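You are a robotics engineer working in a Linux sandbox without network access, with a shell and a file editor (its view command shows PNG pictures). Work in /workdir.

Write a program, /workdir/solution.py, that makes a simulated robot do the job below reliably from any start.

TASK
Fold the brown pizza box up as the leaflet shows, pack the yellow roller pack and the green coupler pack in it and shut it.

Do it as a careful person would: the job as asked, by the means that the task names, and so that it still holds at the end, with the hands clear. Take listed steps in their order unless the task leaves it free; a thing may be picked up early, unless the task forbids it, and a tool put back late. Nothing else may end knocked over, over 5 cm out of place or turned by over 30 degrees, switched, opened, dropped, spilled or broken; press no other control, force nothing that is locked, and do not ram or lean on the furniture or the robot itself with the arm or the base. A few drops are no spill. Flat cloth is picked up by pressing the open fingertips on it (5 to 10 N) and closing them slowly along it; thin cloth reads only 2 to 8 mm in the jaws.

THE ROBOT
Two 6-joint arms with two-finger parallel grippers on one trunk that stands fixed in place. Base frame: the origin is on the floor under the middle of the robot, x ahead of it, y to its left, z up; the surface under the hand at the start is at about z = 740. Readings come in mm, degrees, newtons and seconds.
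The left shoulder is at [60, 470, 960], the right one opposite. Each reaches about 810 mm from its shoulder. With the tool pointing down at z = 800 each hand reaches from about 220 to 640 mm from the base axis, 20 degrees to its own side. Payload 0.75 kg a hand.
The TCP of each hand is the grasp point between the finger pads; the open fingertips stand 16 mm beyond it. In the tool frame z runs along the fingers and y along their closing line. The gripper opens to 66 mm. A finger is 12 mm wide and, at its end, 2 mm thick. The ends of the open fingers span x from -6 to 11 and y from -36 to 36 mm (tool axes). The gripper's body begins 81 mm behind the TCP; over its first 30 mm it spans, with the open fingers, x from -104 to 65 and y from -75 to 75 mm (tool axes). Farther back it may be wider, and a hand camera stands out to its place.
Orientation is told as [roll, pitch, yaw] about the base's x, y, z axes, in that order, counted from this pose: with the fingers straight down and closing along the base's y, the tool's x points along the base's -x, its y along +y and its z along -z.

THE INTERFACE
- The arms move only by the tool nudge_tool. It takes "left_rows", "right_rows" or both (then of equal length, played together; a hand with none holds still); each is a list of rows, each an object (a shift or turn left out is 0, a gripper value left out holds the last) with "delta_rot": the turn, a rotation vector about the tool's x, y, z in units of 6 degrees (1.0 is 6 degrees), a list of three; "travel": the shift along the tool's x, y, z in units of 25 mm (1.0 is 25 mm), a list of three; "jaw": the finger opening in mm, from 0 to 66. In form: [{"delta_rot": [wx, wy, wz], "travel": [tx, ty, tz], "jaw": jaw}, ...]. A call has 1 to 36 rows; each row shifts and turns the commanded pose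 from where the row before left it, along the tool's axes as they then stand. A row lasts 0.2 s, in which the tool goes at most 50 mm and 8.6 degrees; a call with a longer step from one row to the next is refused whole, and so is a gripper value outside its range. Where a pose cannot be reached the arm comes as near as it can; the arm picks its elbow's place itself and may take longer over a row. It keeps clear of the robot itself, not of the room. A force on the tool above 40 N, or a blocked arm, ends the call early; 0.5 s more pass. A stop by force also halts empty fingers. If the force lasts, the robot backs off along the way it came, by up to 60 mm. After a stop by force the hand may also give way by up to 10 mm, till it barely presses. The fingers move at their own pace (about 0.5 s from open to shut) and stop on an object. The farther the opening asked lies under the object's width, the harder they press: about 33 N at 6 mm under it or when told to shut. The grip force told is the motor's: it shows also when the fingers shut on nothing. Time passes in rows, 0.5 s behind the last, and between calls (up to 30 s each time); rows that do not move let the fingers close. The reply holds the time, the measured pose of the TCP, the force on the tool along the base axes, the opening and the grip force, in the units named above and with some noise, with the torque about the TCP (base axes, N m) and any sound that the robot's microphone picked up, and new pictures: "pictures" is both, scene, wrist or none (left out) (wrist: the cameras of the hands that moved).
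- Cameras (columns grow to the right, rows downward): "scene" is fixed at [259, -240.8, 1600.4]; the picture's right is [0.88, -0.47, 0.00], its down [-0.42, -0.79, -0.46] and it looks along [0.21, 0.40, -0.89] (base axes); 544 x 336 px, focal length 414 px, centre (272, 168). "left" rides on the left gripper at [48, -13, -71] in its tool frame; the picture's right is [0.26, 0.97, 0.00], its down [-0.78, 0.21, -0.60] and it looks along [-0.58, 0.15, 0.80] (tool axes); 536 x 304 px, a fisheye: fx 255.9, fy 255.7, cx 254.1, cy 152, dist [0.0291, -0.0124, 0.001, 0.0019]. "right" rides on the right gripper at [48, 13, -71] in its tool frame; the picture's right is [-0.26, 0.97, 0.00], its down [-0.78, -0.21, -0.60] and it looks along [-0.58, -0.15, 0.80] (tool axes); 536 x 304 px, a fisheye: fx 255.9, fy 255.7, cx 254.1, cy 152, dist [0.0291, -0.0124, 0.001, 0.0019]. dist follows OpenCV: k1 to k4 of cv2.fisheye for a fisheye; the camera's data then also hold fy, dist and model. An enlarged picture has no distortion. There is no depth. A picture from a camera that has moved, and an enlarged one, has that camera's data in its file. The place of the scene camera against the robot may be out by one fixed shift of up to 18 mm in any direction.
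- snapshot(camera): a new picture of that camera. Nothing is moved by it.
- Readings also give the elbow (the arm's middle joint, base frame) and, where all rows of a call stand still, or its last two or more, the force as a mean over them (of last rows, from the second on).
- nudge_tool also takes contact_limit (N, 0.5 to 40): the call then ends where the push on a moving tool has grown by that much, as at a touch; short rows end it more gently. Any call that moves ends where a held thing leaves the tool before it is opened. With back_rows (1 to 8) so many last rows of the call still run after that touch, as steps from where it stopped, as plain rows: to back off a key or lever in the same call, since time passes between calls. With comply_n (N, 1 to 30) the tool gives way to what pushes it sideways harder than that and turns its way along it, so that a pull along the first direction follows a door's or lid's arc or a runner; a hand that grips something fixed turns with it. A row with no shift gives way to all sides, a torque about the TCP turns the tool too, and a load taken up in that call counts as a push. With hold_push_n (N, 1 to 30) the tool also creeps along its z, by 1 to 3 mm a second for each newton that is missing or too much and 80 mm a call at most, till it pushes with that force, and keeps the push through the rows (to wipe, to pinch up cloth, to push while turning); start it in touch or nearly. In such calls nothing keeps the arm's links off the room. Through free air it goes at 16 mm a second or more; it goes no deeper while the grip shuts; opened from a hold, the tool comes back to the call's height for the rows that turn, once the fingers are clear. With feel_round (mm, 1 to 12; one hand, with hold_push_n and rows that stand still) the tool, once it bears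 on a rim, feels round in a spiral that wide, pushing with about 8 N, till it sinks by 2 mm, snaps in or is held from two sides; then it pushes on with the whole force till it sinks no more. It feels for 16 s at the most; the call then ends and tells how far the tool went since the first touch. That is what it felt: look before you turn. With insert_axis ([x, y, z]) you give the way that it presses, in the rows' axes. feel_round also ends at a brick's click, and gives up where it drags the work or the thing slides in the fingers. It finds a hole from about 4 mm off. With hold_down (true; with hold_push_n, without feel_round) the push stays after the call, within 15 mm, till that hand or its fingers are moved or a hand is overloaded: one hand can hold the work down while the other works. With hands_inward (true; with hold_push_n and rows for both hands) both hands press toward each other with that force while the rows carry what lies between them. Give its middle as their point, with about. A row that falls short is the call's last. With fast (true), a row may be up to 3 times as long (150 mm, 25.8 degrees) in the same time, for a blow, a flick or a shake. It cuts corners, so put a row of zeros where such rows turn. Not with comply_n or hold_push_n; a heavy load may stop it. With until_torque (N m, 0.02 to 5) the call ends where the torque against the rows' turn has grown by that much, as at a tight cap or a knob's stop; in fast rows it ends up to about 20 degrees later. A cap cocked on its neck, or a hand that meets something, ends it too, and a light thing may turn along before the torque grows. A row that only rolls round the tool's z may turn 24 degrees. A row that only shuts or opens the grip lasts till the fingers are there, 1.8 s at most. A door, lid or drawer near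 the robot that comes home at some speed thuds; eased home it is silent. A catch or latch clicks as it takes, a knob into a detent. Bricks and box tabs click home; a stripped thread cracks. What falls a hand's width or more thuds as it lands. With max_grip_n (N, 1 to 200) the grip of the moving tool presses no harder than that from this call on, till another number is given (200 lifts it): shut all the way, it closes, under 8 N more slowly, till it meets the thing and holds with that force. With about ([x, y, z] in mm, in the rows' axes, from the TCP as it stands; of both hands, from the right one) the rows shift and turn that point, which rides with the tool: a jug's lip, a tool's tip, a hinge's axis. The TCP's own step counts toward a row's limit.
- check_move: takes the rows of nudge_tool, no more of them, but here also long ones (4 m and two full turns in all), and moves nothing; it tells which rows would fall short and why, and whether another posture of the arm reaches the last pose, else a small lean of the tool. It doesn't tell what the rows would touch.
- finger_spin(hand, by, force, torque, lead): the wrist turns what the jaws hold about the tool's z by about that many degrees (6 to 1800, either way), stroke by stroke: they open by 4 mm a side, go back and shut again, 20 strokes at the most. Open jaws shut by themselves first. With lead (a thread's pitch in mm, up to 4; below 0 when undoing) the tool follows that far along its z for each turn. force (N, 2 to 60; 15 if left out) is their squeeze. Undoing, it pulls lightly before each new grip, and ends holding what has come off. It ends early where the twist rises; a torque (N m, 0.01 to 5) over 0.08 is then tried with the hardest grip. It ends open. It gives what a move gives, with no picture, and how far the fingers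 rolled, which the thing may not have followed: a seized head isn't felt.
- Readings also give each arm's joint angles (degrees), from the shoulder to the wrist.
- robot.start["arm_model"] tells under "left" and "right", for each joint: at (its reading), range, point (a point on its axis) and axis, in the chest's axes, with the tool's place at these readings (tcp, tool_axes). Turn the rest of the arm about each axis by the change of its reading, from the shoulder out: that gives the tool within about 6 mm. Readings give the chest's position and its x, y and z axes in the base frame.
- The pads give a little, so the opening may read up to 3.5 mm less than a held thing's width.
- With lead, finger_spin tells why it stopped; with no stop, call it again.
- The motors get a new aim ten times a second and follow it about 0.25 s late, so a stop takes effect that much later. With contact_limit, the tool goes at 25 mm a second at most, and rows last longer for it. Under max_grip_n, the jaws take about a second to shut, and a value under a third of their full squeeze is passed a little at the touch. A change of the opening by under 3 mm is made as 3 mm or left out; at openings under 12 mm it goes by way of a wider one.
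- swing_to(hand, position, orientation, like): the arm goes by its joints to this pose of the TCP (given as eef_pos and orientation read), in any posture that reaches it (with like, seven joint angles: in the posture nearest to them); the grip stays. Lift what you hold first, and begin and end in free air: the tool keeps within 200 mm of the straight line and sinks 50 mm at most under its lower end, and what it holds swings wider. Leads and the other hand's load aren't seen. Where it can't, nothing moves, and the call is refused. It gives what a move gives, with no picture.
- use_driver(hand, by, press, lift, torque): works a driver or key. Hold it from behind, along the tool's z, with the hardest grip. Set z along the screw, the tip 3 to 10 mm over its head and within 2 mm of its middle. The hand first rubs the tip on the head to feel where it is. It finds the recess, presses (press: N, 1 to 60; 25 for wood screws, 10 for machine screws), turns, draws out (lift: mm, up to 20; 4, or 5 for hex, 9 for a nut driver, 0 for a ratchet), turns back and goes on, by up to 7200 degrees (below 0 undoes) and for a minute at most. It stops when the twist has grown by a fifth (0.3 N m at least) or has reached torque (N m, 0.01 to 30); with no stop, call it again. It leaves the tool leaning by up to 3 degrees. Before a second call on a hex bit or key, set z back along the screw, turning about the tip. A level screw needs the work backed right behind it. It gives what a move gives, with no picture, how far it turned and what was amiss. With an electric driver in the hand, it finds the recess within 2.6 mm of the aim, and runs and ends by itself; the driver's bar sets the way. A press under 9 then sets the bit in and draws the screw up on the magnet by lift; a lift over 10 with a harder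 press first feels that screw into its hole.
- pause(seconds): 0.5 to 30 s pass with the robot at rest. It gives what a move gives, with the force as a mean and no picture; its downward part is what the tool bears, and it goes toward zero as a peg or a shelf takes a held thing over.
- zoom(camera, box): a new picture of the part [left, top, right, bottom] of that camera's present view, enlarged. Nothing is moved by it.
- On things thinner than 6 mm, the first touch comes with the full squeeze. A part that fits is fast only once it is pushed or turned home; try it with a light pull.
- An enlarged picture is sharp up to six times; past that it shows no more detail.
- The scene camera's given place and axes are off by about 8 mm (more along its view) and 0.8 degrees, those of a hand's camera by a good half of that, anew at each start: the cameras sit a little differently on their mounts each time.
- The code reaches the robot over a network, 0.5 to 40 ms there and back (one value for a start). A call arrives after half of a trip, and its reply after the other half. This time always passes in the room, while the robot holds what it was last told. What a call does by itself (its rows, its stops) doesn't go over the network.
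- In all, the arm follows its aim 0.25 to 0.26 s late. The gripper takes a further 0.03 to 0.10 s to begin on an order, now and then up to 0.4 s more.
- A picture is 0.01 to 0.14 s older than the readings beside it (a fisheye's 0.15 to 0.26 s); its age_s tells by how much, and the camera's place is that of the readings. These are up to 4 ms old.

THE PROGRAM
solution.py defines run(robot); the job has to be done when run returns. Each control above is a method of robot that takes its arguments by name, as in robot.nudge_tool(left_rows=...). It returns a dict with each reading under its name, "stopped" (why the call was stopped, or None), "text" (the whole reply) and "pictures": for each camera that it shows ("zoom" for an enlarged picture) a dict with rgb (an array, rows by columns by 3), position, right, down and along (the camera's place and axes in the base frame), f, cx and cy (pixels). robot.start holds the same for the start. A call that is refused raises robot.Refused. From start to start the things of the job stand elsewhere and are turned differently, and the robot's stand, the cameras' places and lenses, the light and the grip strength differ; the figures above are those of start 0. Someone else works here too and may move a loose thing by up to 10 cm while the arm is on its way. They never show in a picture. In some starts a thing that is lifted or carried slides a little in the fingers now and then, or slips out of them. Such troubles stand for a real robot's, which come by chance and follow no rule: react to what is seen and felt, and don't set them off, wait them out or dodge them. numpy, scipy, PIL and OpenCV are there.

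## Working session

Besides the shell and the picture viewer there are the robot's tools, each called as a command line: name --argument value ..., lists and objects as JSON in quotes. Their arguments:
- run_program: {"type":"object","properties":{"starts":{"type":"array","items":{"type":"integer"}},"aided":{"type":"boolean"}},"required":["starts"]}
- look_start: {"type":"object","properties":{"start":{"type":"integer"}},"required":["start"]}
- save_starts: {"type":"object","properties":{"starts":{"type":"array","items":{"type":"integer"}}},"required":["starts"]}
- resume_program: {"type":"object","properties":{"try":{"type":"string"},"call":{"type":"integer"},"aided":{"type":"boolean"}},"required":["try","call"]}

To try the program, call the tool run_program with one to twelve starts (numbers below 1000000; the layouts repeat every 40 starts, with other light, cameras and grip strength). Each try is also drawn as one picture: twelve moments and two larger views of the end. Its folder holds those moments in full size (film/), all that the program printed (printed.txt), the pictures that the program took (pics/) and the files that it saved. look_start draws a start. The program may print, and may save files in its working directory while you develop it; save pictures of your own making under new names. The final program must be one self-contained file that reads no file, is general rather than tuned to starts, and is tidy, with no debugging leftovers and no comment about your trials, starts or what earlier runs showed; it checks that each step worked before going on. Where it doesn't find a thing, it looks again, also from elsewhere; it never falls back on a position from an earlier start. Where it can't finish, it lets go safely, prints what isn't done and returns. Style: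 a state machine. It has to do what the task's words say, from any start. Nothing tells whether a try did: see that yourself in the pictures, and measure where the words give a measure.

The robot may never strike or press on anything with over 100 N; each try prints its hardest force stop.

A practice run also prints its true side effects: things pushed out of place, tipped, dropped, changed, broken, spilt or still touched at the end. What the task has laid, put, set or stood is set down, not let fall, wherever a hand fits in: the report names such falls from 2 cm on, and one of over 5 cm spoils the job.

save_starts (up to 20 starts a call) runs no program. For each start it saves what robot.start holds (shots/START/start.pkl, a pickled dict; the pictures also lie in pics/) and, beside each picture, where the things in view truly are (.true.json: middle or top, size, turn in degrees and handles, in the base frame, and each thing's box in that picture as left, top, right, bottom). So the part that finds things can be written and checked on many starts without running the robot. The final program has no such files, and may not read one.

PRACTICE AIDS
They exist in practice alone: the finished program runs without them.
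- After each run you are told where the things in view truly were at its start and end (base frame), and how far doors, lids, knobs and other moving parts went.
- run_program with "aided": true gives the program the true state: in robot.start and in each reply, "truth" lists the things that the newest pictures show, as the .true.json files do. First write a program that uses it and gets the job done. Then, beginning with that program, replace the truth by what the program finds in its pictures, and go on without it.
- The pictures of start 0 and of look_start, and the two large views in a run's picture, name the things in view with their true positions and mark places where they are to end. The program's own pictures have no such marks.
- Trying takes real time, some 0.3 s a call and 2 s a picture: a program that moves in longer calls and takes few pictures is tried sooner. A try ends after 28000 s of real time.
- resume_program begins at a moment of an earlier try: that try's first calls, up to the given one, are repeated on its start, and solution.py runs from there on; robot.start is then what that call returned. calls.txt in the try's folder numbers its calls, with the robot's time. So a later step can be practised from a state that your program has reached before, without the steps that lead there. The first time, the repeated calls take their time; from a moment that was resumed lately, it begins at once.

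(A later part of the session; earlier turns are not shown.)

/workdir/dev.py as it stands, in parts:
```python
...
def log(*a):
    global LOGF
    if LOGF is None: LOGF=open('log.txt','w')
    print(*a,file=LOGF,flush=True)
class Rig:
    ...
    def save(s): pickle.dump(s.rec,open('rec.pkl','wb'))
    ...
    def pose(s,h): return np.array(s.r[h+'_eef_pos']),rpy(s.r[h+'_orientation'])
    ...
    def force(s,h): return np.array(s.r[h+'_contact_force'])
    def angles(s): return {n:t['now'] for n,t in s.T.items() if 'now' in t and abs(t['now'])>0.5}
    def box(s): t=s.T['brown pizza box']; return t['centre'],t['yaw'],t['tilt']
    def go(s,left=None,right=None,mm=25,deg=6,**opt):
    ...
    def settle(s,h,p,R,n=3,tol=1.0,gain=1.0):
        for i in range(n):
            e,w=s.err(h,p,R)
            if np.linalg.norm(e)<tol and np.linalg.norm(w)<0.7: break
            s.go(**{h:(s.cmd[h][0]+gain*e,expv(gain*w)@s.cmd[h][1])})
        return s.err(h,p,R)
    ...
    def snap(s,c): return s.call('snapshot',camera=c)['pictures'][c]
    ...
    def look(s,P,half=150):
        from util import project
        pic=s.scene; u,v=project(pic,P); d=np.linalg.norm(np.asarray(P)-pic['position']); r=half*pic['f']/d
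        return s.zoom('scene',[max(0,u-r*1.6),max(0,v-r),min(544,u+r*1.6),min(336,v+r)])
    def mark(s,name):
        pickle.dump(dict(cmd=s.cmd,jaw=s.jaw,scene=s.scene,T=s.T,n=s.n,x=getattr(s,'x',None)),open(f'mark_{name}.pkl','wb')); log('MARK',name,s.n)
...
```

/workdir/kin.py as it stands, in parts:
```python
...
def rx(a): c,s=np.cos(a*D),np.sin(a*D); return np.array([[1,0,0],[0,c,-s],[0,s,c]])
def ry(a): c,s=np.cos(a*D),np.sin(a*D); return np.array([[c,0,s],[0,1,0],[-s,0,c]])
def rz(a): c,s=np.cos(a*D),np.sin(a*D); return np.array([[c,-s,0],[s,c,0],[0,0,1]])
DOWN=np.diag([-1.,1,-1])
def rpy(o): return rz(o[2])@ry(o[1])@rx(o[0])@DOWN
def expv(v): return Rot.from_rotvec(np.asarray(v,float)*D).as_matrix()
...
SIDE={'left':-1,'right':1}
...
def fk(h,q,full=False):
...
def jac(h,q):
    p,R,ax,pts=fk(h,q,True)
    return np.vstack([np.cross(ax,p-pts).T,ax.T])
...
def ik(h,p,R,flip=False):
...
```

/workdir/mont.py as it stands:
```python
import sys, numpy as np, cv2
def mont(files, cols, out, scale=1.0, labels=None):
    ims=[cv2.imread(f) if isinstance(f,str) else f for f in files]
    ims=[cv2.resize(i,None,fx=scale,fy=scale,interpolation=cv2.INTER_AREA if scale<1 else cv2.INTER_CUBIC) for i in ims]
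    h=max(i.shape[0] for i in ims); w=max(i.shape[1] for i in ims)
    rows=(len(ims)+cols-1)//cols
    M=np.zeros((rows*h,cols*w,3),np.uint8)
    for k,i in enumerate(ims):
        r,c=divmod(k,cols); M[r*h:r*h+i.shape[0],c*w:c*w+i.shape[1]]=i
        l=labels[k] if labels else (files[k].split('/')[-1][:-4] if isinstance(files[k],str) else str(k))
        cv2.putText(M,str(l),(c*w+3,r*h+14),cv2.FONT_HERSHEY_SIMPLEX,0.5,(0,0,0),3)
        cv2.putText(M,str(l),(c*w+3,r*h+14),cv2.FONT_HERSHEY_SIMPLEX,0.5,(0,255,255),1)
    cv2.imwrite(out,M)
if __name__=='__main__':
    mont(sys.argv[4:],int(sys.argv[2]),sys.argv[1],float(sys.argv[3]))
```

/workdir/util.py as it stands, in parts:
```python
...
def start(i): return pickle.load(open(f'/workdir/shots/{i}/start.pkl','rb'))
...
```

```bash
cd /workdir; cat > t4.py <<'E'
from fitlib import *
np.set_printoptions(precision=2,suppress=True,linewidth=220)
H,data=pickle.load(open('cal6b.pkl','rb'))
def grav(h,q):
    p,R,ax,pts=fk(h,q,True)
    ms=[(0.8,pts[1]*0.3+pts[2]*0.7,2),(0.7,pts[2]*0.5+pts[3]*0.5,4),(0.9,pts[3]+R[:,2]*85,6)]
    t=np.zeros(6)
    for m,c,k in ms: t[:k]+=np.cross(ax[:k],c-pts[:k])@[0,0,-9.81*m]/1000
    return t
o=np.array([380.3,126.3,740])
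rec=pickle.load(open('runs/005_start6/rec.pkl','rb'))
snaps=[r for r in rec if r['what']=='snapshot'][2:]
for d,s in zip(data,snaps):
    h=d['h']; c=s['cmd'][h]; d['dq']=ik(h,*c)-d['q']
for mode in ['','t','g','d','s','gs','gsS','gsH']:
    A=[];b=[];raw=[]
    for d in data:
        h=d['h']; p,R,ax,pts=fk(h,d['q'],True); c=d['pic']['position']; g=grav(h,d['q'])
        J=np.vstack([np.cross(ax,c-pts).T*D,ax.T])
        cols={'box':np.c_[np.eye(6)[:,:2],np.r_[np.cross([0,0,1],c-o)*D,0,0,1]]}
        for hh in SIDE:
            k=float(hh==h); n=hh[0]
            cols.update({n+'off':J[:,:5]*k,n+'mp':np.vstack([R,0*R])*k,n+'mr':np.vstack([0*R,R])*k})
            if 'S' in mode: cols[n+'S']=k*J*(d['q']-[50,20,90,0,50,50])/100
            if 'H' in mode: cols[n+'Hs']=k*J*np.sin(d['q']*D); cols[n+'Hc']=k*J*np.cos(d['q']*D)
        if 't' in mode: cols['t']=J*d['tau']
        if 'd' in mode: cols['d']=J*d['dq']
        if 's' in mode: cols['s']=J*np.tanh(d['tau']/[.3,1,1,.1,.5,.02])
        if 'g' in mode: cols['g']=(J*g)[:,1:5]
        M=np.hstack(list(cols.values())); L=np.linalg.cholesky(np.linalg.inv(np.linalg.inv(d['J'].T@d['J'])*0.2**2*4+np.diag([.5,.5,.5,.1,.1,.1])**2)).T
        A.append(L@M); b.append(L@d['x']); raw.append((M,d['x'],R))
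    A=np.vstack(A); b=np.concatenate(b); w=np.ones(len(b))
    for it in range(5):
        P=np.eye(A.shape[1])*0.02; P[0,0]=P[1,1]=10
        x=np.linalg.solve((A.T*w)@A+P,(A.T*w)@b); w=1/(1+((A@x-b)/2)**2)
    E=np.array([y-M@x for M,y,R in raw]); k=0; out=[]
    for n,v in cols.items(): out.append(f'{n}{x[k:k+v.shape[1]]}'); k+=v.shape[1]
    print(mode,'chi',round(np.mean((A@x-b)**2),2),'rms',np.sqrt((E[:22]**2).mean(0)),np.sqrt((E[22:]**2).mean(0)),'\n   ',*out)
    if mode=='': E0=E
for d,e in list(zip(data,E0))[::2]:
    h=d['h']; p,R,ax,pts=fk(h,d['q'],True); c=d['pic']['position'];J=np.vstack([np.cross(ax,c-pts).T*D,ax.T])
    print(h[0],np.linalg.solve(J,e),d['tau'],d['dq'])
E
python3 t4.py
```

```text
 chi 6.61 rms [1.53 1.01 0.8  0.21 0.29 0.5 ] [0.67 0.7  2.93 0.3  0.21 0.12] 
    box[-0.03  0.61  0.98] loff[ 0.09 -0.53  0.77  0.56 -1.47] lmp[  9.63  -0.69 -15.65] lmr[-0.38 -0.52  0.4 ] roff[-1.58  0.13 -0.43  3.05  2.7 ] rmp[-6.1  -4.21 -0.33] rmr[-0.13 -1.08 -1.88]
t chi 6.32 rms [1.56 1.1  0.82 0.21 0.3  0.51] [0.72 0.76 2.7  0.28 0.19 0.11] 
    box[-0.15  0.58  0.96] loff[ 0.07 -0.51  0.73  0.58 -1.42] lmp[  9.61  -0.56 -15.64] lmr[-0.38 -0.53  0.42] roff[-1.59  0.14 -0.48  3.08  2.72] rmp[-6.   -4.31 -0.42] rmr[-0.14 -1.07 -1.93] t[ 0.03  0.05 -0.02  0.26 -0.   -0.26]
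g chi 6.43 rms [1.47 0.98 0.81 0.2  0.3  0.5 ] [0.68 0.69 2.87 0.29 0.21 0.12] 
    box[-0.06  0.6   0.99] loff[ 0.05 -0.32  0.16  0.6  -1.49] lmp[  9.86  -0.65 -15.87] lmr[-0.39 -0.54  0.47] roff[-1.58  0.39 -1.08  3.05  2.71] rmp[-6.05 -4.16 -0.47] rmr[-0.13 -1.08 -1.87] g[-0.03  0.19 -0.   -0.22]
d chi 3.98 rms [1.42 0.92 1.07 0.19 0.3  0.47] [0.55 0.64 1.28 0.22 0.18 0.11] 
    box[-0.38  0.45  0.94] loff[-0.   -0.31  0.66  0.63 -1.54] lmp[  9.77  -0.42 -16.51] lmr[-0.34 -0.5   0.48] roff[-1.6   0.02 -0.44  3.11  2.69] rmp[-6.02 -4.64  0.34] rmr[-0.15 -1.05 -1.94] d[-0.29 -0.29 -0.21 -0.34 -0.12 -0.27]
s chi 6.52 rms [1.59 1.12 0.88 0.21 0.3  0.51] [0.7  0.75 2.75 0.3  0.21 0.11] 
    box[-0.15  0.56  0.98] loff[ 0.07 -0.55  0.74  0.57 -1.43] lmp[  9.65  -0.52 -15.51] lmr[-0.39 -0.51  0.43] roff[-1.58  0.14 -0.48  3.06  2.71] rmp[-5.99 -4.2  -0.48] rmr[-0.12 -1.07 -1.9 ] s[ 0.02  0.1  -0.07  0.05  0.05 -0.02]
gs chi 6.28 rms [1.53 1.09 0.91 0.2  0.31 0.51] [0.73 0.75 2.63 0.29 0.21 0.1 ] 
    box[-0.15  0.53  0.98] loff[ 0.04 -0.38  0.06  0.59 -1.46] lmp[  9.88  -0.5  -15.68] lmr[-0.4  -0.51  0.47] roff[-1.58  0.36 -1.22  3.06  2.72] rmp[-5.96 -4.16 -0.48] rmr[-0.13 -1.06 -1.9 ] s[ 0.02  0.09 -0.09  0.05  0.07 -0.03] g[-0.03  0.21  0.09 -0.18]
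gsS chi 6.22 rms [1.34 1.01 0.64 0.22 0.32 0.51] [0.74 0.63 2.61 0.27 0.21 0.1 ] 
    box[-0.05  0.36  0.79] loff[ 0.1  -0.21  0.2   0.51 -1.45] lmp[  9.48  -1.15 -15.3 ] lmr[-0.4  -0.51  0.19] lS[ 0.29  0.94 -0.17  0.22 -1.13 -0.02] roff[-1.56  1.16 -1.47  3.16  2.56] rmp[-5.04 -4.64 -2.24] rmr[-0.13 -1.04 -2.22] rS[-0.82 -1.12 -0.66 -0.41  0.24 -0.07] s[-0.01  0.13 -0.1   0.06  0.06 -0.04] g[-0.07  0.22 -0.13 -0.2 ]
gsH chi 5.67 rms [1.22 1.02 0.62 0.21 0.31 0.48] [0.68 0.59 2.55 0.27 0.19 0.11] 
    box[-0.07  0.32  0.78] loff[-0.27 -0.67  0.13  0.54 -3.06] lmp[  9.14  -1.02 -14.5 ] lmr[-0.4  -0.51  0.14] lHs[ 0.49  0.2   0.17 -0.28  0.99  0.02] lHc[ 0.05 -0.23 -0.05 -0.07  1.57  0.17] roff[-0.47  0.12 -0.81  2.75  1.61] rmp[-5.31 -4.71 -1.57] rmr[-0.15 -1.02 -2.23] rHs[-1.21 -0.78 -0.44 -0.59  0.88  0.02] rHc[-0.3   0.68  0.31  0.44  0.5   0.1 ] s[-0.01  0.1  -0.09  0.07  0.05 -0.03] g[ 0.01  0.17 -0.84 -0.05]
l [ 0.02 -0.09  0.19 -0.1  -0.09  0.  ] [0.29 0.44 3.07 0.11 2.16 0.03] [-0.13  0.5  -0.36  0.19 -0.63 -0.02]
l [ 0.05 -0.44  0.59  0.3  -0.16 -0.38] [ 0.4   0.48  2.61 -0.12  1.4   0.02] [-0.21  0.52 -0.64 -0.29 -0.08  0.38]
l [ 0.   -0.18  0.02 -0.19  0.3   0.2 ] [-0.01  0.36  2.25 -0.3   1.42 -0.03] [-0.04  0.81 -0.75  0.29  0.15 -0.44]
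l [ 0.1  -0.15  0.38 -0.16 -0.4   0.13] [-0.03  0.87  3.29 -0.08  2.34 -0.02] [-0.01 -0.2   0.98  0.29 -1.    0.03]
l [ 0.29 -0.17  0.49 -0.37 -0.6   0.73] [-0.17  0.84  3.31 -0.15  1.87  0.  ] [ 0.27  0.48 -0.54  0.08  0.25  0.11]
l [ 0.08  0.11 -0.1  -0.08  0.1   0.14] [ 0.18  0.25 -2.55  0.2  -1.52  0.07] [-0.29 -0.68  0.55  0.5  -0.37 -0.61]
l [-0.11 -0.06  0.09  0.2  -0.03 -0.19] [ 0.21  1.85  0.57 -0.14 -0.48  0.02] [ 0.16 -0.81 -0.77 -0.42 -0.25  0.74]
l [-0.07 -0.1   0.09 -0.27  0.04  0.15] [-0.55  0.08  2.78  0.09  1.62 -0.05] [-0.02  0.84 -0.97  0.53 -0.02 -0.63]
l [ 0.15  0.19 -0.19 -0.19 -0.25  0.36] [-0.13  0.24 -2.37  0.17 -1.88 -0.03] [-0.33 -1.03  0.51  0.29 -0.11 -0.45]
l [ 0.02  0.1  -0.13 -0.12 -0.1  -0.21] [ 0.18  0.5   2.26 -0.09  1.66  0.02] [-0.23  0.65 -0.78 -0.1   0.26  0.06]
l [-0.84  0.25 -0.79 -1.13  0.93 -1.08] [-0.86  0.74 -1.79  0.06 -1.07 -0.1 ] [ 0.11 -0.17 -0.01 -0.53 -0.3   0.77]
r [-0.07 -0.12 -0.02  0.38  0.25 -0.16] [-0.03  0.25  2.7   0.2   1.73  0.07] [-0.22  0.39 -0.53  0.09 -0.13 -0.18]
r [ 0.01 -0.11  0.06  0.15 -0.05 -0.15] [0.3  0.2  2.23 0.32 1.63 0.09] [-0.19  0.22 -0.07 -0.38 -0.62  0.27]
r [-0.29  0.55 -0.17  0.11 -0.04 -0.18] [-0.14 -0.18 -3.56 -0.23 -3.   -0.05] [ 0.03 -1.33  0.4   0.37 -0.01  0.17]
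r [-0.1   0.44 -0.07  0.15 -0.07 -0.03] [ 0.03  0.68 -2.35 -0.12 -2.28 -0.06] [ 0.2  -1.3   0.28  0.51 -0.05 -0.09]
r [ 0.02 -0.09  0.1   0.1  -0.09 -0.12] [0.47 0.48 2.85 0.18 1.93 0.05] [-0.11  0.39 -0.38 -0.31 -0.19 -0.01]
r [ 0.1  -0.06 -0.07 -0.15 -0.02  0.12] [-0.59  1.21  3.82 -0.1   2.77 -0.05] [-0.05  0.5  -0.86  0.16  0.24  0.24]
r [-0.07  0.41 -0.34  0.12  0.2  -0.05] [-0.11  0.29 -2.55 -0.11 -2.42 -0.01] [-0.03 -1.32  0.25  0.53 -0.16 -0.39]
r [ 0.01  0.25  0.14  0.05 -0.12 -0.23] [-1.57  0.98 -2.2   0.22 -2.02 -0.1 ] [ 0.15 -1.06  0.42  0.46 -0.09 -0.07]
r [-0.12  0.37 -0.    0.54 -0.16 -0.48] [-0.26  0.54 -2.5   0.02 -1.74  0.01] [ 0.37 -0.9   0.1  -0.36  0.02  0.59]
r [-0.13  0.29  0.23  0.23 -0.3  -0.12] [-0.32  2.59  1.11 -0.28 -0.2  -0.02] [ 0.23 -1.28 -0.66  0.56 -0.23 -0.08]
r [ 0.09 -0.26 -0.07 -0.58 -0.01  0.94] [-0.19 -1.07 -0.17 -0.1   0.05 -0.06] [ 0.02  0.53  0.1  -0.43  0.03  0.71]
```

```bash
cd /workdir; cat >> dev.py <<'E'
OFF={'left':np.array([0,-0.31,0.66,0.63,-1.54,-0.48]),'right':np.array([-1.6,0.02,-0.44,3.11,2.69,-1.94])}
def to_read(h,p,R):
    q=ik(h,p,R); assert q is not None,('reach',h,p)
    return fk(h,q-OFF[h])
def to_true(h,p,R): return fk(h,ik(h,p,R)+OFF[h])
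class Ex(Rig):
    BO=np.array([380.7,125.8,740.]); BR=rz(-5.64)
    def w(s,h,pt,R,tip=(2.5,0,16),jaw=None):
        "box-frame point for the tool point tip -> read pose"
        Rw=s.BR@R; p=s.BO+s.BR@np.array(pt,float)-Rw@np.array(tip,float); o=to_read(h,p,Rw)
        return o if jaw is None else (*o,jaw)
    def at(s,h,tip=(2.5,0,16)):
        p,R=to_true(h,*s.pose(h)); return s.BR.T@(p+R@np.array(tip,float)-s.BO)
    def fb(s,h): return s.BR.T@s.force(h)
    def joint(s,h,tg,**k):
        q=ik(h,*tg[:2]); q0=ik(h,*s.cmd[h]); n=max(2,int(abs(q-q0).max()/10)+1)
        return s.go(**{h:[(*fk(h,q0+(q-q0)*t),*tg[2:]) for t in np.linspace(0,1,n)[1:]]},mm=40,deg=8,**k)
    def rel(s,h,d,**k): return s.go(**{h:(s.cmd[h][0]+s.BR@np.array(d,float),s.cmd[h][1])},**k)
    def see(s,P=(0,0,20),half=130): return s.look(s.BO+s.BR@np.array(P,float),half)
    def st(s,tag,h='left',tip=(2.5,0,16)): log(s.n,tag,s.at(h,tip),'F',s.fb(h),'gap',s.r[h+'_finger_gap'],s.box(),s.angles())
def lean(az,t,yaw):
    "tool whose top leans by t toward azimuth az, yawed by yaw"
    return rz(az)@ry(t)@rz(-az)@rz(yaw)@DOWN
E
cat > solution.py <<'E'
import sys; sys.path.insert(0,'/workdir')
from dev import *
def run(robot):
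    g=Ex(robot); g.scene=robot.start['pictures']['scene']
    try: body(g)
    finally: g.save()
def body(g):
    R=lean(-115,40,-25+90)
    g.joint('left',g.w('left',(80,100,200),lean(0,0,-90)))
    g.joint('right',g.w('right',(-40,-40,80),R,jaw=0)); g.settle('right',*g.w('right',(-40,-40,20),R)); g.st('above','right')
    g.rel('right',(0,0,-6),mm=2); g.st('6','right')
    for i in range(8): g.rel('right',(0,0,-3),mm=2); g.st('down','right')
    g.see(); g.mark('held')
    # far side
    R=lean(0,25,-90); s=np.sign(R[0,1]); tip=(2.5,33*s,16)
    g.joint('left',g.w('left',(157,10,80),R,tip)); g.go(left=g.w('left',(157,10,15),R,tip)); g.settle('left',*g.w('left',(157,10,12),R,tip)); g.st('above',tip=tip)
    for i in range(8): g.rel('left',(0,0,-3),mm=2); g.st('down',tip=tip)
    g.see((140,10,10),60); g.snap('left')
    for i in range(7): g.rel('left',(-3,0,0),mm=2); g.see((140,10,10),60); g.st('in',tip=tip)
    g.snap('left')
    for i in range(8): g.rel('left',(-0.5,0,3),mm=2); g.see((140,10,10),60); g.st('up',tip=tip)
    g.mark('lifted')
E
```

```text
(no output)
```

run_program --starts '[6]' --aided true

```text
start 6: the program crashed; ended at 19 s after 15 calls; force stops 0; side effects: spares box is still touched; picture: runs/006_start6/film.png
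truly, at the start (base frame, mm): brown pizza box middle [380.0, 126.0, 741.0], turned -5.0 degrees; yellow roller pack middle [556.0, -203.0, 757.0], turned 99.0 degrees; brown pizza box inside top [381.0, 128.0, 743.0], turned -5.0 degrees; green coupler pack middle [447.0, -221.0, 757.0], turned 99.0 degrees; brown pizza box back wall middle [390.0, 234.0, 741.0], turned to -0.0 degrees (shut 90.0, open 0.0); brown pizza box left back ear middle [272.0, 244.0, 741.0], turned to 0.0 degrees (shut 90.0, open 0.0); brown pizza box left side middle [263.0, 136.0, 741.0], turned to -0.0 degrees (shut 90.0, open 0.0); brown pizza box right back ear middle [507.0, 224.0, 741.0], turned to 0.0 degrees (shut 90.0, open 0.0); brown pizza box right side middle [498.0, 117.0, 741.0], turned to 0.0 degrees (shut 90.0, open 0.0); brown pizza box lid middle [398.0, 337.0, 741.0], turned to 0.0 degrees (shut 90.0, open 0.0); brown pizza box front wall middle [371.0, 19.0, 741.0], turned to -0.0 degrees (shut 90.0, open 0.0); brown pizza box left lid wing middle [291.0, 349.0, 741.0], turned to 0.0 degrees (shut 90.0, open 0.0); brown pizza box left front ear middle [254.0, 29.0, 741.0], turned to -0.0 degrees (shut 90.0, open 0.0); brown pizza box right lid wing middle [506.0, 331.0, 741.0], turned to 0.0 degrees (shut 90.0, open 0.0); brown pizza box wall top middle [369.0, -11.0, 741.0], turned to -0.0 degrees (shut 90.0, open 0.0); brown pizza box right front ear middle [489.0, 9.0, 741.0], turned to -0.0 degrees (shut 90.0, open 0.0)
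truly, at the end (base frame, mm): brown pizza box middle [384.0, 133.0, 741.0], turned -5.0 degrees; yellow roller pack middle [556.0, -203.0, 757.0], turned 99.0 degrees; brown pizza box inside top [385.0, 135.0, 743.0], turned -5.0 degrees; green coupler pack middle [447.0, -221.0, 757.0], turned 99.0 degrees; brown pizza box front wall middle [375.0, 25.0, 742.0], turned to 0.0 degrees (shut 90.0, open 0.0); brown pizza box left side middle [267.0, 143.0, 742.0], turned to 0.0 degrees (shut 90.0, open 0.0); brown pizza box left front ear middle [258.0, 36.0, 742.0], turned to 0.0 degrees (shut 90.0, open 0.0); brown pizza box wall top middle [373.0, -4.0, 742.0], turned to -0.0 degrees (shut 90.0, open 0.0); brown pizza box inner wall middle [370.0, -34.0, 742.0], turned to -0.0 degrees (shut 90.0, open 0.0); brown pizza box back wall middle [394.0, 241.0, 741.0], turned to -0.0 degrees (shut 90.0, open 0.0); brown pizza box right side middle [502.0, 123.0, 742.0], turned to 0.0 degrees (shut 90.0, open 0.0); brown pizza box right front ear middle [493.0, 16.0, 742.0], turned to 0.0 degrees (shut 90.0, open 0.0); brown pizza box left back ear middle [276.0, 250.0, 742.0], turned to 0.0 degrees (shut 90.0, open 0.0); brown pizza box right back ear middle [511.0, 230.0, 742.0], turned to 0.0 degrees (shut 90.0, open 0.0); brown pizza box right lid wing middle [510.0, 338.0, 742.0], turned to 0.0 degrees (shut 90.0, open 0.0); brown pizza box lid middle [402.0, 344.0, 741.0], turned to -0.0 degrees (shut 90.0, open 0.0)
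truly, parts that move: brown pizza box back wall turns from 90 (shut) to 0 (open) degrees: -0 at the start, -0 to -0 on the way, -0 at the end; brown pizza box left back ear turns from 90 (shut) to 0 (open) degrees: 0 at the start, 0 to 0 on the way, 0 at the end; brown pizza box left side turns from 90 (shut) to 0 (open) degrees: -0 at the start, -0 to -0 on the way, 0 at the end; brown pizza box right back ear turns from 90 (shut) to 0 (open) degrees: 0 at the start, 0 to 0 on the way, 0 at the end; brown pizza box right side turns from 90 (shut) to 0 (open) degrees: 0 at the start, 0 to 0 on the way, 0 at the end; brown pizza box lid turns from 90 (shut) to 0 (open) degrees: 0 at the start, 0 to 0 on the way, -0 at the end; brown pizza box front wall turns from 90 (shut) to 0 (open) degrees: -0 at the start, -0 to -0 on the way, 0 at the end; brown pizza box left lid wing turns from 90 (shut) to 0 (open) degrees: 0 at the start, 0 to 0 on the way, 0 at the end
Traceback (most recent call last):
  File "solution.py", line 5, in run
    try: body(g)
         ~~~~^^^
  File "solution.py", line 16, in body
    g.joint('left',g.w('left',(157,10,80),R,tip)); g.go(left=g.w('left',(157,10,15),R,tip)); g.settle('left',*g.w('left',(157,10,12),R,tip)); g.st('above',tip=tip)
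                   ~~~^^^^^^^^^^^^^^^^^^^^^^^^^^
  File "/workdir/dev.py", line 83, in w
    Rw=s.BR@R; p=s.BO+s.BR@np.array(pt,float)-Rw@np.array(tip,float); o=to_read(h,p,Rw)
                                                                        ~~~~~~~^^^^^^^^
  File "/workdir/dev.py", line 76, in to_read
    q=ik(h,p,R); assert q is not None,('reach',h,p)
                        ^^^^^^^^^^^^^
AssertionError: ('reach', 'left', array([514.6, 120.1, 848.4]))
```

```bash
cd /workdir; R=$(ls -d runs/* | tail -1); cut -c1-200 $R/log.txt; python3 mont.py view/a.png 3 1 $(ls $R/pics/*zoom.png | sed -n '1p;2p;6p;9p;12p;15p;17p') $(ls $R/pics/*left.png | tail -2)
```

```text
5 above [-39.8 -40.1  18.1] F [0.6 1.8 0.4] gap 0.0 ([380.0, 126.0, 741.0], -5.0, 0) {}
6 6 [-39.2 -40.7  15.5] F [-1.2 -2.2  4.2] gap 0.0 ([380.0, 126.0, 741.0], -5.0, 0) {}
7 down [-38.7 -41.1  12.2] F [-0.5 -2.1  3.7] gap 0.0 ([380.0, 126.0, 741.0], -5.0, 0) {}
8 down [-38.8 -41.6   9. ] F [-1.2 -4.3  4.8] gap 0.0 ([380.0, 126.0, 741.0], -5.0, 0) {}
9 down [-38.3 -40.9   8.5] F [-0.5 -4.4  6.1] gap 0.0 ([381.0, 127.0, 741.0], -5.0, 0) {}
10 down [-37.5 -39.1   8.4] F [-1.5 -8.3 10.4] gap 0.0 ([382.0, 128.0, 741.0], -5.0, 0) {}
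11 down [-36.8 -37.9   8.3] F [-1.4 -8.6 12.1] gap 0.0 ([382.0, 130.0, 741.0], -5.0, 0) {}
12 down [-36.1 -36.3   8.5] F [-1.6 -8.2 13.5] gap 0.0 ([383.0, 131.0, 741.0], -5.0, 0) {}
13 down [-35.3 -35.1   8.5] F [-1.7 -7.  13.1] gap 0.0 ([384.0, 132.0, 741.0], -5.0, 0) {}
14 down [-34.8 -34.    8.6] F [-1.9 -7.9 15.4] gap 0.0 ([384.0, 133.0, 741.0], -5.0, 0) {}
MARK held 15
```

View /workdir/view/a.png

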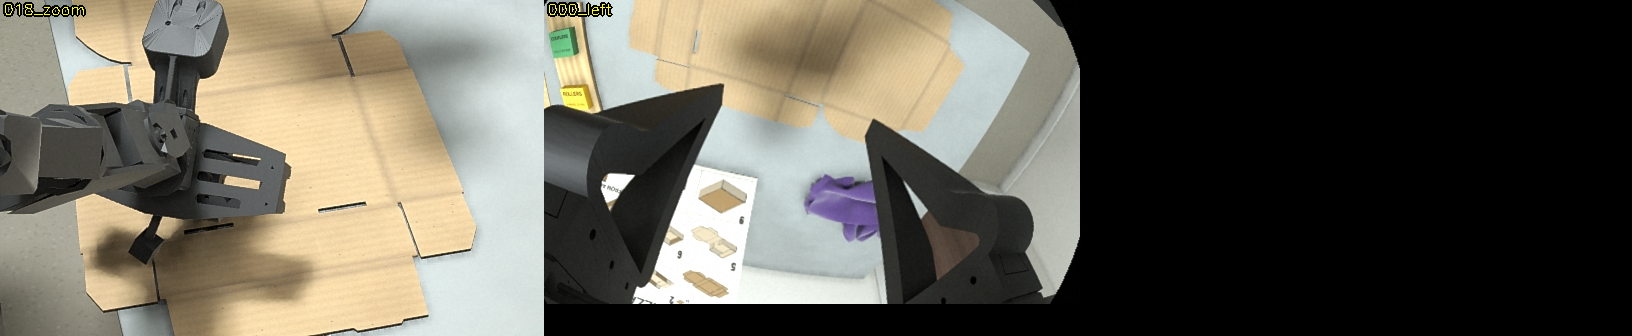

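```bash
cd /workdir; cat > t5.py <<'E'
from fitlib import *
np.set_printoptions(precision=2,suppress=True,linewidth=220)
rec=pickle.load(open('runs/005_start6/rec.pkl','rb'))
for h in SIDE:
    rows=[]
    for r in rec[31:]:
        if r['what']!='nudge_tool': continue
        rr=r['r']; p=np.array(rr[h+'_eef_pos']); R=rpy(rr[h+'_orientation']); q=ik(h,p,R)
        if rows and abs(q-rows[-1][0]).max()<0.3: continue
        rows.append((q,r['cmd'][h],np.r_[rr[h+'_contact_force'],rr[h+'_moment']]))
    s0=rec[0]['r']; p0=np.array(s0[h+'_eef_pos']); R0=rpy(s0[h+'_orientation']); print(h,len(rows),p0,s0[h+'_orientation'])
    def dq(x): return np.array([ik(h,p0+x[:3]+expv(x[3:6])@(c[0]-p0),expv(x[3:6])@c[1])-q for q,c,w in rows])
    Js=np.array([jac(h,q)*np.array([1e-3]*3+[1]*3)[:,None] for q,c,w in rows]); Wm=np.array([w for q,c,w in rows])
    tau=np.einsum('nij,ni->nj',Js,Wm)
    d=dq(np.zeros(6))
    print('corr tau/dq'); print(np.corrcoef(tau.T,d.T)[:6,6:])
    for name in ('full','pos'):
      def f(x):
        t=-(dq(x)*D*x[6:12]+x[12:18])
        if name=='full':
            w=np.linalg.solve(Js.transpose(0,2,1),t[...,None])[...,0]; return ((w-Wm)/[1,1,1,.1,.1,.1]).ravel()
        w=np.array([np.linalg.pinv(J[:3].T)@u for J,u in zip(Js,t)]); return (w-Wm[:,:3]).ravel()
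      s=least_squares(f,np.r_[np.zeros(6),43,265,227,10,37,10,np.zeros(6)],loss='soft_l1')
      print(name,s.x,np.sqrt(np.mean(s.fun.reshape(len(rows),-1)**2,0)))
    print(np.c_[dq(s.x),Wm][:10])
E
python3 t5.py
```

```text
left 42 [ 370.1  192.1 1028.5] [0.5, 0.7, -0.2]
corr tau/dq
[[-0.01  0.34 -0.31  0.19  0.2  -0.02]
 [ 0.23 -0.18 -0.3  -0.21  0.18  0.49]
 [ 0.08  0.76 -0.66  0.4   0.27 -0.09]
 [-0.25 -0.44  0.41 -0.28 -0.01 -0.  ]
 [-0.    0.77 -0.53  0.41  0.16 -0.12]
 [ 0.13  0.03  0.05  0.05  0.13 -0.25]]Traceback (most recent call last):
  File "/workdir/t5.py", line 23, in <module>
    s=least_squares(f,np.r_[np.zeros(6),43,265,227,10,37,10,np.zeros(6)],loss='soft_l1')
    return func(*args, **kwargs)
    result = trf(vector_fun.fun, vector_fun.jac, x0, f0, J0, lb, ub, ftol, xtol,
                 gtol, max_nfev, x_scale, loss_function, tr_solver,
                 tr_options.copy(), verbose, callback=callback_wrapped)
    return trf_no_bounds(
        fun, jac, x0, f0, J0, ftol, xtol, gtol, max_nfev, x_scale,
        loss_function, tr_solver, tr_options, verbose, callback=callback)
    f_new = fun(x_new)
    self._update_fun()
    ~~~~~~~~~~~~~~~~^^
    self.f = self.fun_wrapped(xp_copy(self.x))
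             ~~~~~~~~~~~~~~~~^^^^^^^^^^^^^^^^^
    return np.atleast_1d(self.fun(x))
                         ~~~~~~~~^^^
    return self.f(x, *self.args, **self.kwargs)
           ~~~~~~^^^^^^^^^^^^^^^^^^^^^^^^^^^^^^
  File "/workdir/t5.py", line 19, in f
    t=-(dq(x)*D*x[6:12]+x[12:18])
        ~~^^^
  File "/workdir/t5.py", line 12, in dq
    def dq(x): return np.array([ik(h,p0+x[:3]+expv(x[3:6])@(c[0]-p0),expv(x[3:6])@c[1])-q for q,c,w in rows])
                                ~~~~~~~~~~~~~~~~~~~~~~~~~~~~~~~~~~~~~~~~~~~~~~~~~~~~~~~^~
TypeError: unsupported operand type(s) for -: 'NoneType' and 'float'
```

```bash
cd /workdir; cat > t5.py <<'E'
from fitlib import *
np.set_printoptions(precision=2,suppress=True,linewidth=220)
for run,h,sl in (('005','left',slice(26,48)),('006','right',slice(0,30))):
  rec=pickle.load(open(f'runs/{run}_start6/rec.pkl','rb')); q0=0
  for r in rec[sl]:
    if r['what']!='nudge_tool': continue
    rr=r['r']; p=np.array(rr[h+'_eef_pos']); R=rpy(rr[h+'_orientation']); q=ik(h,p,R)
    w=np.r_[rr[h+'_contact_force'],rr[h+'_moment']]; J=jac(h,q)*np.array([1e-3]*3+[1]*3)[:,None]
    print(r['n'],np.round(q-q0,1),'dq',ik(h,*r['cmd'][h])-q,'w',w,'tau',J.T@w); q0=q
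E
python3 t5.py | sed 's/  */ /g'
```

```text
26 [ 11.2 -21.3 104. 0.7 97.3 -8.5] dq [ 0.53 0.21 -0.29 -0.71 0.08 0.24] w [ 1.7 -1. 0.2 0. -0.05 -0.01] tau [ 0.16 0.16 -0.41 0.12 -0.42 -0.01]
27 [ 38.2 43.6 -16.9 2.1 -41.6 133.1] dq [-0.04 0.6 -0.38 0.05 -0.65 0.15] w [-5.5 8.1 -0.3 0.16 0.14 0.01] tau [-0.48 0.73 3.16 -0.2 2.1 0.02]
28 [ 0. 0.7 -0.4 -0.1 -0.7 0.3] dq [-0.13 0.5 -0.36 0.19 -0.63 -0.02] w [-6.9 7.4 0.4 0.14 0.2 0.01] tau [0.29 0.44 3.07 0.11 2.16 0.03]
30 [ 2.4 -29.6 44.2 -2.2 -6. -124.9] dq [ 0.17 -0.1 -0.12 0.16 0.25 -0.39] w [ 5.9 -5.9 -0.7 0.15 0.19 0.04] tau [-0.35 -0.08 -2.62 -0.08 -1.39 0.05]
31 [ 0.4 -0.1 -0. -0.1 0.4 -0.2] dq [-0.01 -0.12 -0.24 0.42 0.1 -0.61] w [ 2.2 -3.6 -4.2 -0.15 -0.15 -0.01] tau [ 0.14 0.76 -0.62 0.04 -0.95 -0.01]
33 [ -2.8 6.4 -16.7 20.7 -15.8 114.7] dq [-0.26 0.59 -0.7 -0.01 -0.13 0.41] w [-4.6 5.8 0.1 0.19 0.1 -0.13] tau [ 0.3 0.04 2.27 -0.24 1.42 -0.09]
34 [-0.3 0.7 -0.8 0.3 -0.2 0.5] dq [-0.21 0.52 -0.64 -0.29 -0.08 0.38] w [-5. 5.4 -1.2 0.04 0.06 0. ] tau [ 0.4 0.48 2.61 -0.12 1.4 0.02]
36 [ -5.9 -9. 15.2 -17.3 21.6 -109.5] dq [-0.3 -0.29 0.02 -0.23 0.6 -0.31] w [ 5.8 -5.8 -1.9 -0.2 -0.1 0.06] tau [-0.08 -0.01 -2.54 0.17 -1.8 0.05]
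37 [-0.5 -0.2 0.1 -0.1 0.8 -0.4] dq [-0.11 -0.42 -0.03 -0.34 0.37 -0.25] w [ 3.8 -3.8 -2.4 -0.24 -0.15 0.05] tau [-0.05 0.19 -1.48 0.13 -1.3 0.04]
39 [ 3.6 2.2 -0.4 8.5 -5.3 18.2] dq [-0.01 0.66 -0.6 0.32 -0.02 -0.28] w [-4.7 5.1 -0.9 0.09 -0.03 -0.05] tau [ 0.24 0.65 2.74 -0.26 1.42 -0.05]
40 [ 0. 0.5 -0.5 0.3 -0.2 -0.1] dq [-0.04 0.81 -0.75 0.29 0.15 -0.44] w [-3.6 5.1 0.6 0.21 0.14 -0.07] tau [-0.01 0.36 2.25 -0.3 1.42 -0.03]
42 [ 16.4 26.8 -42. -7.8 14.9 72.2] dq [ 0.03 0.26 -0.51 0.11 0.42 0.28] w [-4.7 9.3 -1.9 -0.19 -0.07 0.02] tau [ 0.11 0.94 3.34 -0.06 1.91 0.01]
43 [-0. 0.2 -0.5 -0. 0.6 0.4] dq [ 0.08 0.34 -0.5 0.26 0.23 0.14] w [-4.4 9.5 -1.7 -0.26 -0.04 0.05] tau [-0.1 0.79 3.22 -0.06 1.86 0.04]
45 [-14.1 13.9 -19.3 -3.1 6.3 32.6] dq [ 0.01 0.19 0.4 0.13 -0.53 0.27] w [-5.6 6.3 0.3 0.13 0.13 -0.02] tau [ 0.09 0.37 2.23 0.01 1.85 -0.01]
46 [ 0. 0.6 -0.2 -0. -0.1 0.5] dq [-0.01 -0.2 0.98 0.29 -1. 0.03] w [-8. 9.4 -0.8 -0.08 -0.1 -0.01] tau [-0.03 0.87 3.29 -0.08 2.34 -0.02]
1 [60. 9.8 74.4 0. 96.8 59.8] dq [ 0.03 -0.03 0.08 -0.09 -0.1 0.02] w [-1.1 -1. -1.8 0.09 -0.18 -0.02] tau [ 0.16 0.4 0.6 -0.02 0.11 0.02]
2 [ 6.3 29.7 9.2 -14.7 -81.7 -42.4] dq [ 0.21 0.41 0.43 -0.61 -0.73 0.48] w [-0.2 1.3 2.8 -0.15 0.05 -0.05] tau [ 0.4 -1.72 -1.27 0.01 -0.39 0.02]
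3 [ 0.4 7.7 0.3 -11.8 -7.5 11.9] dq [ 0.06 0.33 0.24 1.4 -0.54 -1.63] w [ 0.6 -1.5 3.4 -0.13 0.12 -0.1 ] tau [-0.82 -1.73 -0.67 0.06 0.03 0.1 ]
4 [-0. 0. -0. 6.4 -0.2 -6.8] dq [-0.04 0.08 0.33 -1.6 -0.29 1.7 ] w [-1.4 -1.8 4.1 0.03 0.05 -0.02] tau [ 0.31 -2.14 -0.72 0.06 -0.25 0.05]
5 [-0.1 -0. 0. -3.5 0.1 3.6] dq [-0.02 -0.16 0.37 -1.34 -0.1 1.74] w [ 0.8 1.7 0.4 0.12 0.05 -0.03] tau [-0.04 -0.68 -0.88 0.07 -0.4 0.09]
6 [ 0. 0.3 -0. -1.7 -0.1 1.8] dq [-0.04 0.32 0.25 -1.78 -0.59 2.11] w [-1.4 -2.1 4.2 -0.2 0.09 -0.13] tau [ 0.12 -1.92 -0.43 0.08 0.05 0.09]
7 [-0.1 0.4 0.1 -1.3 -0.6 1.4] dq [ 0.01 0.32 0.07 -1.67 -0.3 1.88] w [-0.7 -2. 3.7 -0.14 0.01 -0.07] tau [-0.19 -1.76 -0.46 -0.01 0.03 0.01]
8 [ 0. 0.4 -0.1 -0.8 -0. 0.9] dq [-0.01 0.35 0.09 -2.19 -0.54 2.31] w [-1.6 -4.2 4.8 -0.18 0.04 -0.11] tau [-0.29 -1.92 0.04 0.04 0.29 0.05]
9 [ 0. 0.2 -0. -2.1 -0.4 2.1] dq [-0.04 0.59 0. -1.5 -0.43 1.62] w [-0.9 -4.3 6.1 -0.18 0.11 -0.16] tau [-0.76 -2.74 -0.46 0.09 0.2 0.13]
10 [-0. 0.3 -0.3 -0.1 -0.2 0. ] dq [ 0.01 0.74 0.24 -2.96 -0.43 3.12] w [-2.3 -8.1 10.4 -0.2 0.11 -0.15] tau [-0.94 -4.62 -0.59 0.07 0.27 0.11]
11 [-0. 0.2 -0.1 -2.1 -0.5 2. ] dq [ 0.01 0.97 0.19 -2.49 -0.21 2.73] w [-2.2 -8.4 12.1 -0.25 0.05 -0.15] tau [-1.08 -5.62 -1.1 0. 0.18 0.06]
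12 [-0. 0.2 -0.3 -1. -0.2 1.1] dq [ 0.01 1.17 0.37 -3.23 -0.26 3.42] w [-2.4 -8. 13.5 -0.18 0.04 -0.15] tau [-0.86 -6.64 -1.8 0.01 -0.12 0.08]
13 [-0. 0.2 -0. -2.3 -0.5 2.3] dq [ 0.02 1.42 0.28 -2.84 -0. 3.05] w [-2.4 -6.8 13.1 -0.24 0.12 -0.13] tau [-0.53 -6.53 -1.96 0.04 -0.22 0.09]
14 [ 0.1 0.2 -0.2 -2. -0. 2.1] dq [-0.04 1.68 0.37 -2.85 -0.18 2.96] w [-2.7 -7.7 15.4 -0.19 0.06 -0.15] tau [-0.61 -7.87 -2.54 0.01 -0.35 0.08]
```

```bash
cd /workdir; cat >> dev.py <<'E'
KP=np.array([130,265,227,30,37,10.])
def loaded(h,pose,F,tip=(2.5,0,16)):
    "commanded pose that makes the tip at this pose push with F (base frame)"
    q=ik(h,*pose[:2]); J=jac(h,q); F=np.asarray(F,float); M=np.cross(pose[1]@np.array(tip),F)
    return (*fk(h,q+(J.T@np.r_[F,M])/1000/KP/D),*pose[2:])
def touch(g,h,tip=(2.5,0,16),n=14):
    z=g.at(h,tip)[2]; g.rel(h,(0,0,-4),mm=2); still=0
    for i in range(n):
        z=g.at(h,tip)[2]; g.rel(h,(0,0,-2),mm=2)
        if g.fb(h)[2]>5.5 and z-g.at(h,tip)[2]<0.6: break
    g.st('touch',h,tip)
def rebase(g):
    T=g.T; b=T['brown pizza box']; nom={'left side':(-91.5,0),'right side':(91.5,0),'back wall':(0,81.6),'front wall':(0,-81.6)}
    nm=[t for t in g.rec[-1]['r']['truth'] if t['name'][16:] in nom]
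    A=np.array([(0,0)]+[nom[t['name'][16:]] for t in nm],float); B=np.array([b['centre'][:2]]+[t['pivot'][:2] for t in nm])
    yaw=np.angle(np.sum(((B-B.mean(0))@[1,1j])*((A-A.mean(0))@[1,1j]).conj()))/D if len(nm)>1 else b['yaw']
    o=B.mean(0)-rz(yaw)[:2,:2]@A.mean(0)
    c=np.array([380.3,126.3,0]); g.BO=c+rz(-0.72)@(np.r_[o,740]-c)+[0.4,-0.5,0]; g.BR=rz(yaw-0.72); log('box',o,yaw)
E
cat > solution.py <<'E'
import sys; sys.path.insert(0,'/workdir')
from dev import *
def run(robot):
    g=Ex(robot); g.scene=robot.start['pictures']['scene']
    try: body(g)
    finally: g.save()
def body(g):
    R=lean(-115,45,-25+90)
    g.joint('left',g.w('left',(80,150,200),lean(90,20,-90)))
    g.joint('right',g.w('right',(-40,-50,80),R,jaw=0)); g.settle('right',*g.w('right',(-40,-50,18),R)); touch(g,'right')
    c=g.cmd['right']
    g.go(right=loaded('right',c,[0,0,-5])); g.st('5N','right')
    c=(c[0]+[-35,0,0],c[1]); g.go(right=loaded('right',c,[0,0,-5]),mm=5); g.see(); g.st('dragged','right')
    g.go(right=loaded('right',c,[0,0,-12])); g.see(); g.st('12N','right'); rebase(g)
    g.mark('held')
    # far side
    R=rx(-30)@lean(0,10,-90); s=np.sign(R[0,1]); tip=(2.5,33*s,16)
    g.joint('left',g.w('left',(157,30,80),R,tip)); g.go(left=g.w('left',(157,30,20),R,tip)); g.settle('left',*g.w('left',(157,30,14),R,tip)); g.st('above',tip=tip)
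    touch(g,'left',tip)
    g.see((140,30,10),60); g.snap('left')
    for i in range(7): g.rel('left',(-3,0,0),mm=2); g.see((140,30,10),60); g.st('in',tip=tip)
    g.snap('left')
    for i in range(10): g.rel('left',(-0.5,0,3),mm=2); g.see((140,30,10),60); g.st('up',tip=tip)
    g.mark('lifted')
E
```

```text
(no output)
```

run_program --starts '[6]' --aided true

```text
start 6: the program ran to its end; ended at 43 s after 60 calls; force stops 0; side effects: spares box is still touched; picture: runs/007_start6/film.png
truly, at the start (base frame, mm): brown pizza box middle [380.0, 126.0, 741.0], turned -5.0 degrees; yellow roller pack middle [556.0, -203.0, 757.0], turned 99.0 degrees; brown pizza box inside top [381.0, 128.0, 743.0], turned -5.0 degrees; green coupler pack middle [447.0, -221.0, 757.0], turned 99.0 degrees; brown pizza box back wall middle [390.0, 234.0, 741.0], turned to -0.0 degrees (shut 90.0, open 0.0); brown pizza box left back ear middle [272.0, 244.0, 741.0], turned to 0.0 degrees (shut 90.0, open 0.0); brown pizza box left side middle [263.0, 136.0, 741.0], turned to -0.0 degrees (shut 90.0, open 0.0); brown pizza box right back ear middle [507.0, 224.0, 741.0], turned to 0.0 degrees (shut 90.0, open 0.0); brown pizza box right side middle [498.0, 117.0, 741.0], turned to 0.0 degrees (shut 90.0, open 0.0); brown pizza box lid middle [398.0, 337.0, 741.0], turned to 0.0 degrees (shut 90.0, open 0.0); brown pizza box front wall middle [371.0, 19.0, 741.0], turned to -0.0 degrees (shut 90.0, open 0.0); brown pizza box left lid wing middle [291.0, 349.0, 741.0], turned to 0.0 degrees (shut 90.0, open 0.0); brown pizza box left front ear middle [254.0, 29.0, 741.0], turned to -0.0 degrees (shut 90.0, open 0.0); brown pizza box right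 lid wing middle [506.0, 331.0, 741.0], turned to 0.0 degrees (shut 90.0, open 0.0); brown pizza box wall top middle [369.0, -11.0, 741.0], turned to -0.0 degrees (shut 90.0, open 0.0); brown pizza box right front ear middle [489.0, 9.0, 741.0], turned to -0.0 degrees (shut 90.0, open 0.0)
truly, at the end (base frame, mm): brown pizza box middle [365.0, 135.0, 741.0], turned -5.0 degrees; yellow roller pack middle [556.0, -203.0, 757.0], turned 99.0 degrees; brown pizza box inside top [365.0, 136.0, 743.0], turned -5.0 degrees; green coupler pack middle [447.0, -221.0, 757.0], turned 99.0 degrees; brown pizza box right side middle [483.0, 124.0, 742.0], turned to 0.7 degrees (shut 90.0, open 0.0); brown pizza box front wall middle [355.0, 27.0, 742.0], turned to 0.0 degrees (shut 90.0, open 0.0); brown pizza box left front ear middle [238.0, 38.0, 742.0], turned to 0.0 degrees (shut 90.0, open 0.0); brown pizza box right back ear middle [492.0, 231.0, 742.0], turned to 0.0 degrees (shut 90.0, open 0.0); brown pizza box wall top middle [353.0, -3.0, 742.0], turned to -0.0 degrees (shut 90.0, open 0.0); brown pizza box left side middle [247.0, 145.0, 742.0], turned to 0.0 degrees (shut 90.0, open 0.0); brown pizza box inner wall middle [350.0, -32.0, 742.0], turned to -0.0 degrees (shut 90.0, open 0.0); brown pizza box back wall middle [375.0, 243.0, 741.0], turned to -0.0 degrees (shut 90.0, open 0.0); brown pizza box right front ear middle [473.0, 17.0, 742.0], turned to 0.0 degrees (shut 90.0, open 0.0); brown pizza box right lid wing middle [491.0, 339.0, 742.0], turned to 0.0 degrees (shut 90.0, open 0.0); brown pizza box left back ear middle [257.0, 252.0, 742.0], turned to 0.0 degrees (shut 90.0, open 0.0); brown pizza box lid middle [384.0, 345.0, 741.0], turned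 to 0.0 degrees (shut 90.0, open 0.0)
truly, parts that move: brown pizza box back wall turns from 90 (shut) to 0 (open) degrees: -0 at the start, -0 to -0 on the way, -0 at the end; brown pizza box left back ear turns from 90 (shut) to 0 (open) degrees: 0 at the start, 0 to 0 on the way, 0 at the end; brown pizza box left side turns from 90 (shut) to 0 (open) degrees: -0 at the start, -0 to -0 on the way, 0 at the end; brown pizza box right back ear turns from 90 (shut) to 0 (open) degrees: 0 at the start, 0 to 0 on the way, 0 at the end; brown pizza box right side turns from 90 (shut) to 0 (open) degrees: 0 at the start, 0 to 1.9 on the way, 0.7 at the end; brown pizza box lid turns from 90 (shut) to 0 (open) degrees: 0 at the start, 0 to 0 on the way, 0 at the end; brown pizza box front wall turns from 90 (shut) to 0 (open) degrees: -0 at the start, -0 to -0 on the way, 0 at the end; brown pizza box left lid wing turns from 90 (shut) to 0 (open) degrees: 0 at the start, 0 to 0 on the way, 0 at the end
```

```bash
cd /workdir; R=$(ls -d runs/* | tail -1); cut -c1-200 $R/log.txt; python3 mont.py view/a.png 3 1 $(ls $R/pics/*zoom.png | sed -n '2p;3p;10p;20p') $(ls $R/pics/*left.png | tail -2)
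```

```text
7 touch [-46.4 -52.6   9.6] F [-1.3 -7.   9.9] gap 0.0 ([382.0, 130.0, 742.0], -5.0, 0) {}
8 5N [-45.5 -51.7   9.8] F [-2.8 -3.1  9.6] gap 0.0 ([383.0, 130.0, 741.0], -5.0, 0) {}
  ! 9 ["right hand out of reach, approached as far as the arm can: row 6 (row 6: the arm would meet the robot's body; short by 4.0 mm and 0.0 degrees)"]
10 dragged [-55.2 -55.2   7.5] F [3.  0.4 1.8] gap 0.0 ([376.0, 130.0, 741.0], -6.0, 0) {}
  ! 11 ["right hand out of reach, approached as far as the arm can: row 1 (row 1: the arm would meet the robot's body; short by 15.0 mm and 2.0 degrees)"]
12 12N [-59.4 -53.5   7.9] F [2.8 1.1 3.5] gap 0.0 ([375.0, 130.0, 741.0], -6.0, 0) {}
box [375.  130.4] -6.111653807380357
MARK held 12
17 above [154.8  31.   11.3] F [-10.6   2.8   2.2] gap 65.9 ([375.0, 130.0, 741.0], -6.0, 0) {}
23 touch [155.9  30.7   3.5] F [-12.5   4.6   7.7] gap 65.3 ([374.0, 130.0, 741.0], -6.0, 0) {}
27 in [156.3  30.8   3.3] F [ 7.6 -0.8  7.3] gap 64.6 ([374.0, 130.0, 741.0], -6.0, 0) {}
29 in [155.8  30.8   3.6] F [ 9.7 -1.9  4.8] gap 65.4 ([374.0, 130.0, 741.0], -6.0, 0) {}
31 in [155.3  30.6   3.7] F [14.1 -3.   3.3] gap 65.9 ([374.0, 130.0, 741.0], -6.0, 0) {}
33 in [154.3  31.2   3.7] F [16.7 -4.8  2.7] gap 65.9 ([374.0, 130.0, 741.0], -6.0, 0) {}
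35 in [151.6  32.1   3.7] F [17.6 -5.3  1.9] gap 65.9 ([374.0, 130.0, 741.0], -6.0, 0) {}
37 in [149.3  33.    4. ] F [17.8 -4.4  2.2] gap 65.9 ([374.0, 130.0, 741.0], -6.0, 0) {}
39 in [146.5  33.8   3.7] F [15.5 -4.8  1.6] gap 65.9 ([374.0, 130.0, 741.0], -6.0, 0) {}
42 up [144.6  34.4   3.6] F [14.7 -3.5  0.3] gap 65.9 ([374.0, 130.0, 741.0], -6.0, 0) {}
44 up [142.6  35.5   3.8] F [13.8 -3.3 -2.9] gap 65.9 ([373.0, 131.0, 742.0], -6.0, 0) {}
46 up [141.4  36.2   3.7] F [12.9 -2.7 -2.6] gap 65.9 ([372.0, 131.0, 742.0], -6.0, 0) {}
48 up [139.8  37.    3.7] F [15.  -3.8 -3.5] gap 65.9 ([371.0, 132.0, 742.0], -6.0, 0) {}
50 up [137.4  38.2   3.6] F [13.6 -4.3 -5.5] gap 65.9 ([368.0, 133.0, 741.0], -6.0, 0) {}
52 up [135.6  39.4   4.3] F [14.3 -2.4 -7.2] gap 65.9 ([367.0, 134.0, 742.0], -5.0, 0) {'right side': 0.6}
54 up [134.1  39.3   6.9] F [13.5 -3.  -7. ] gap 65.9 ([365.0, 134.0, 742.0], -5.0, 0) {'right side': 1.9}
56 up [130.2  32.8   9.9] F [12.9 -4.6 -7. ] gap 65.9 ([365.0, 135.0, 741.0], -5.0, 0) {'right side': 0.7}
58 up [129.1  32.9  12.3] F [12.7 -4.2 -6.1] gap 65.9 ([365.0, 135.0, 741.0], -5.0, 0) {'right side': 0.7}
60 up [129.   32.9  15.5] F [12.4 -4.1 -5.9] gap 65.9 ([365.0, 135.0, 741.0], -5.0, 0) {'right side': 0.7}
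MARK lifted 60
```

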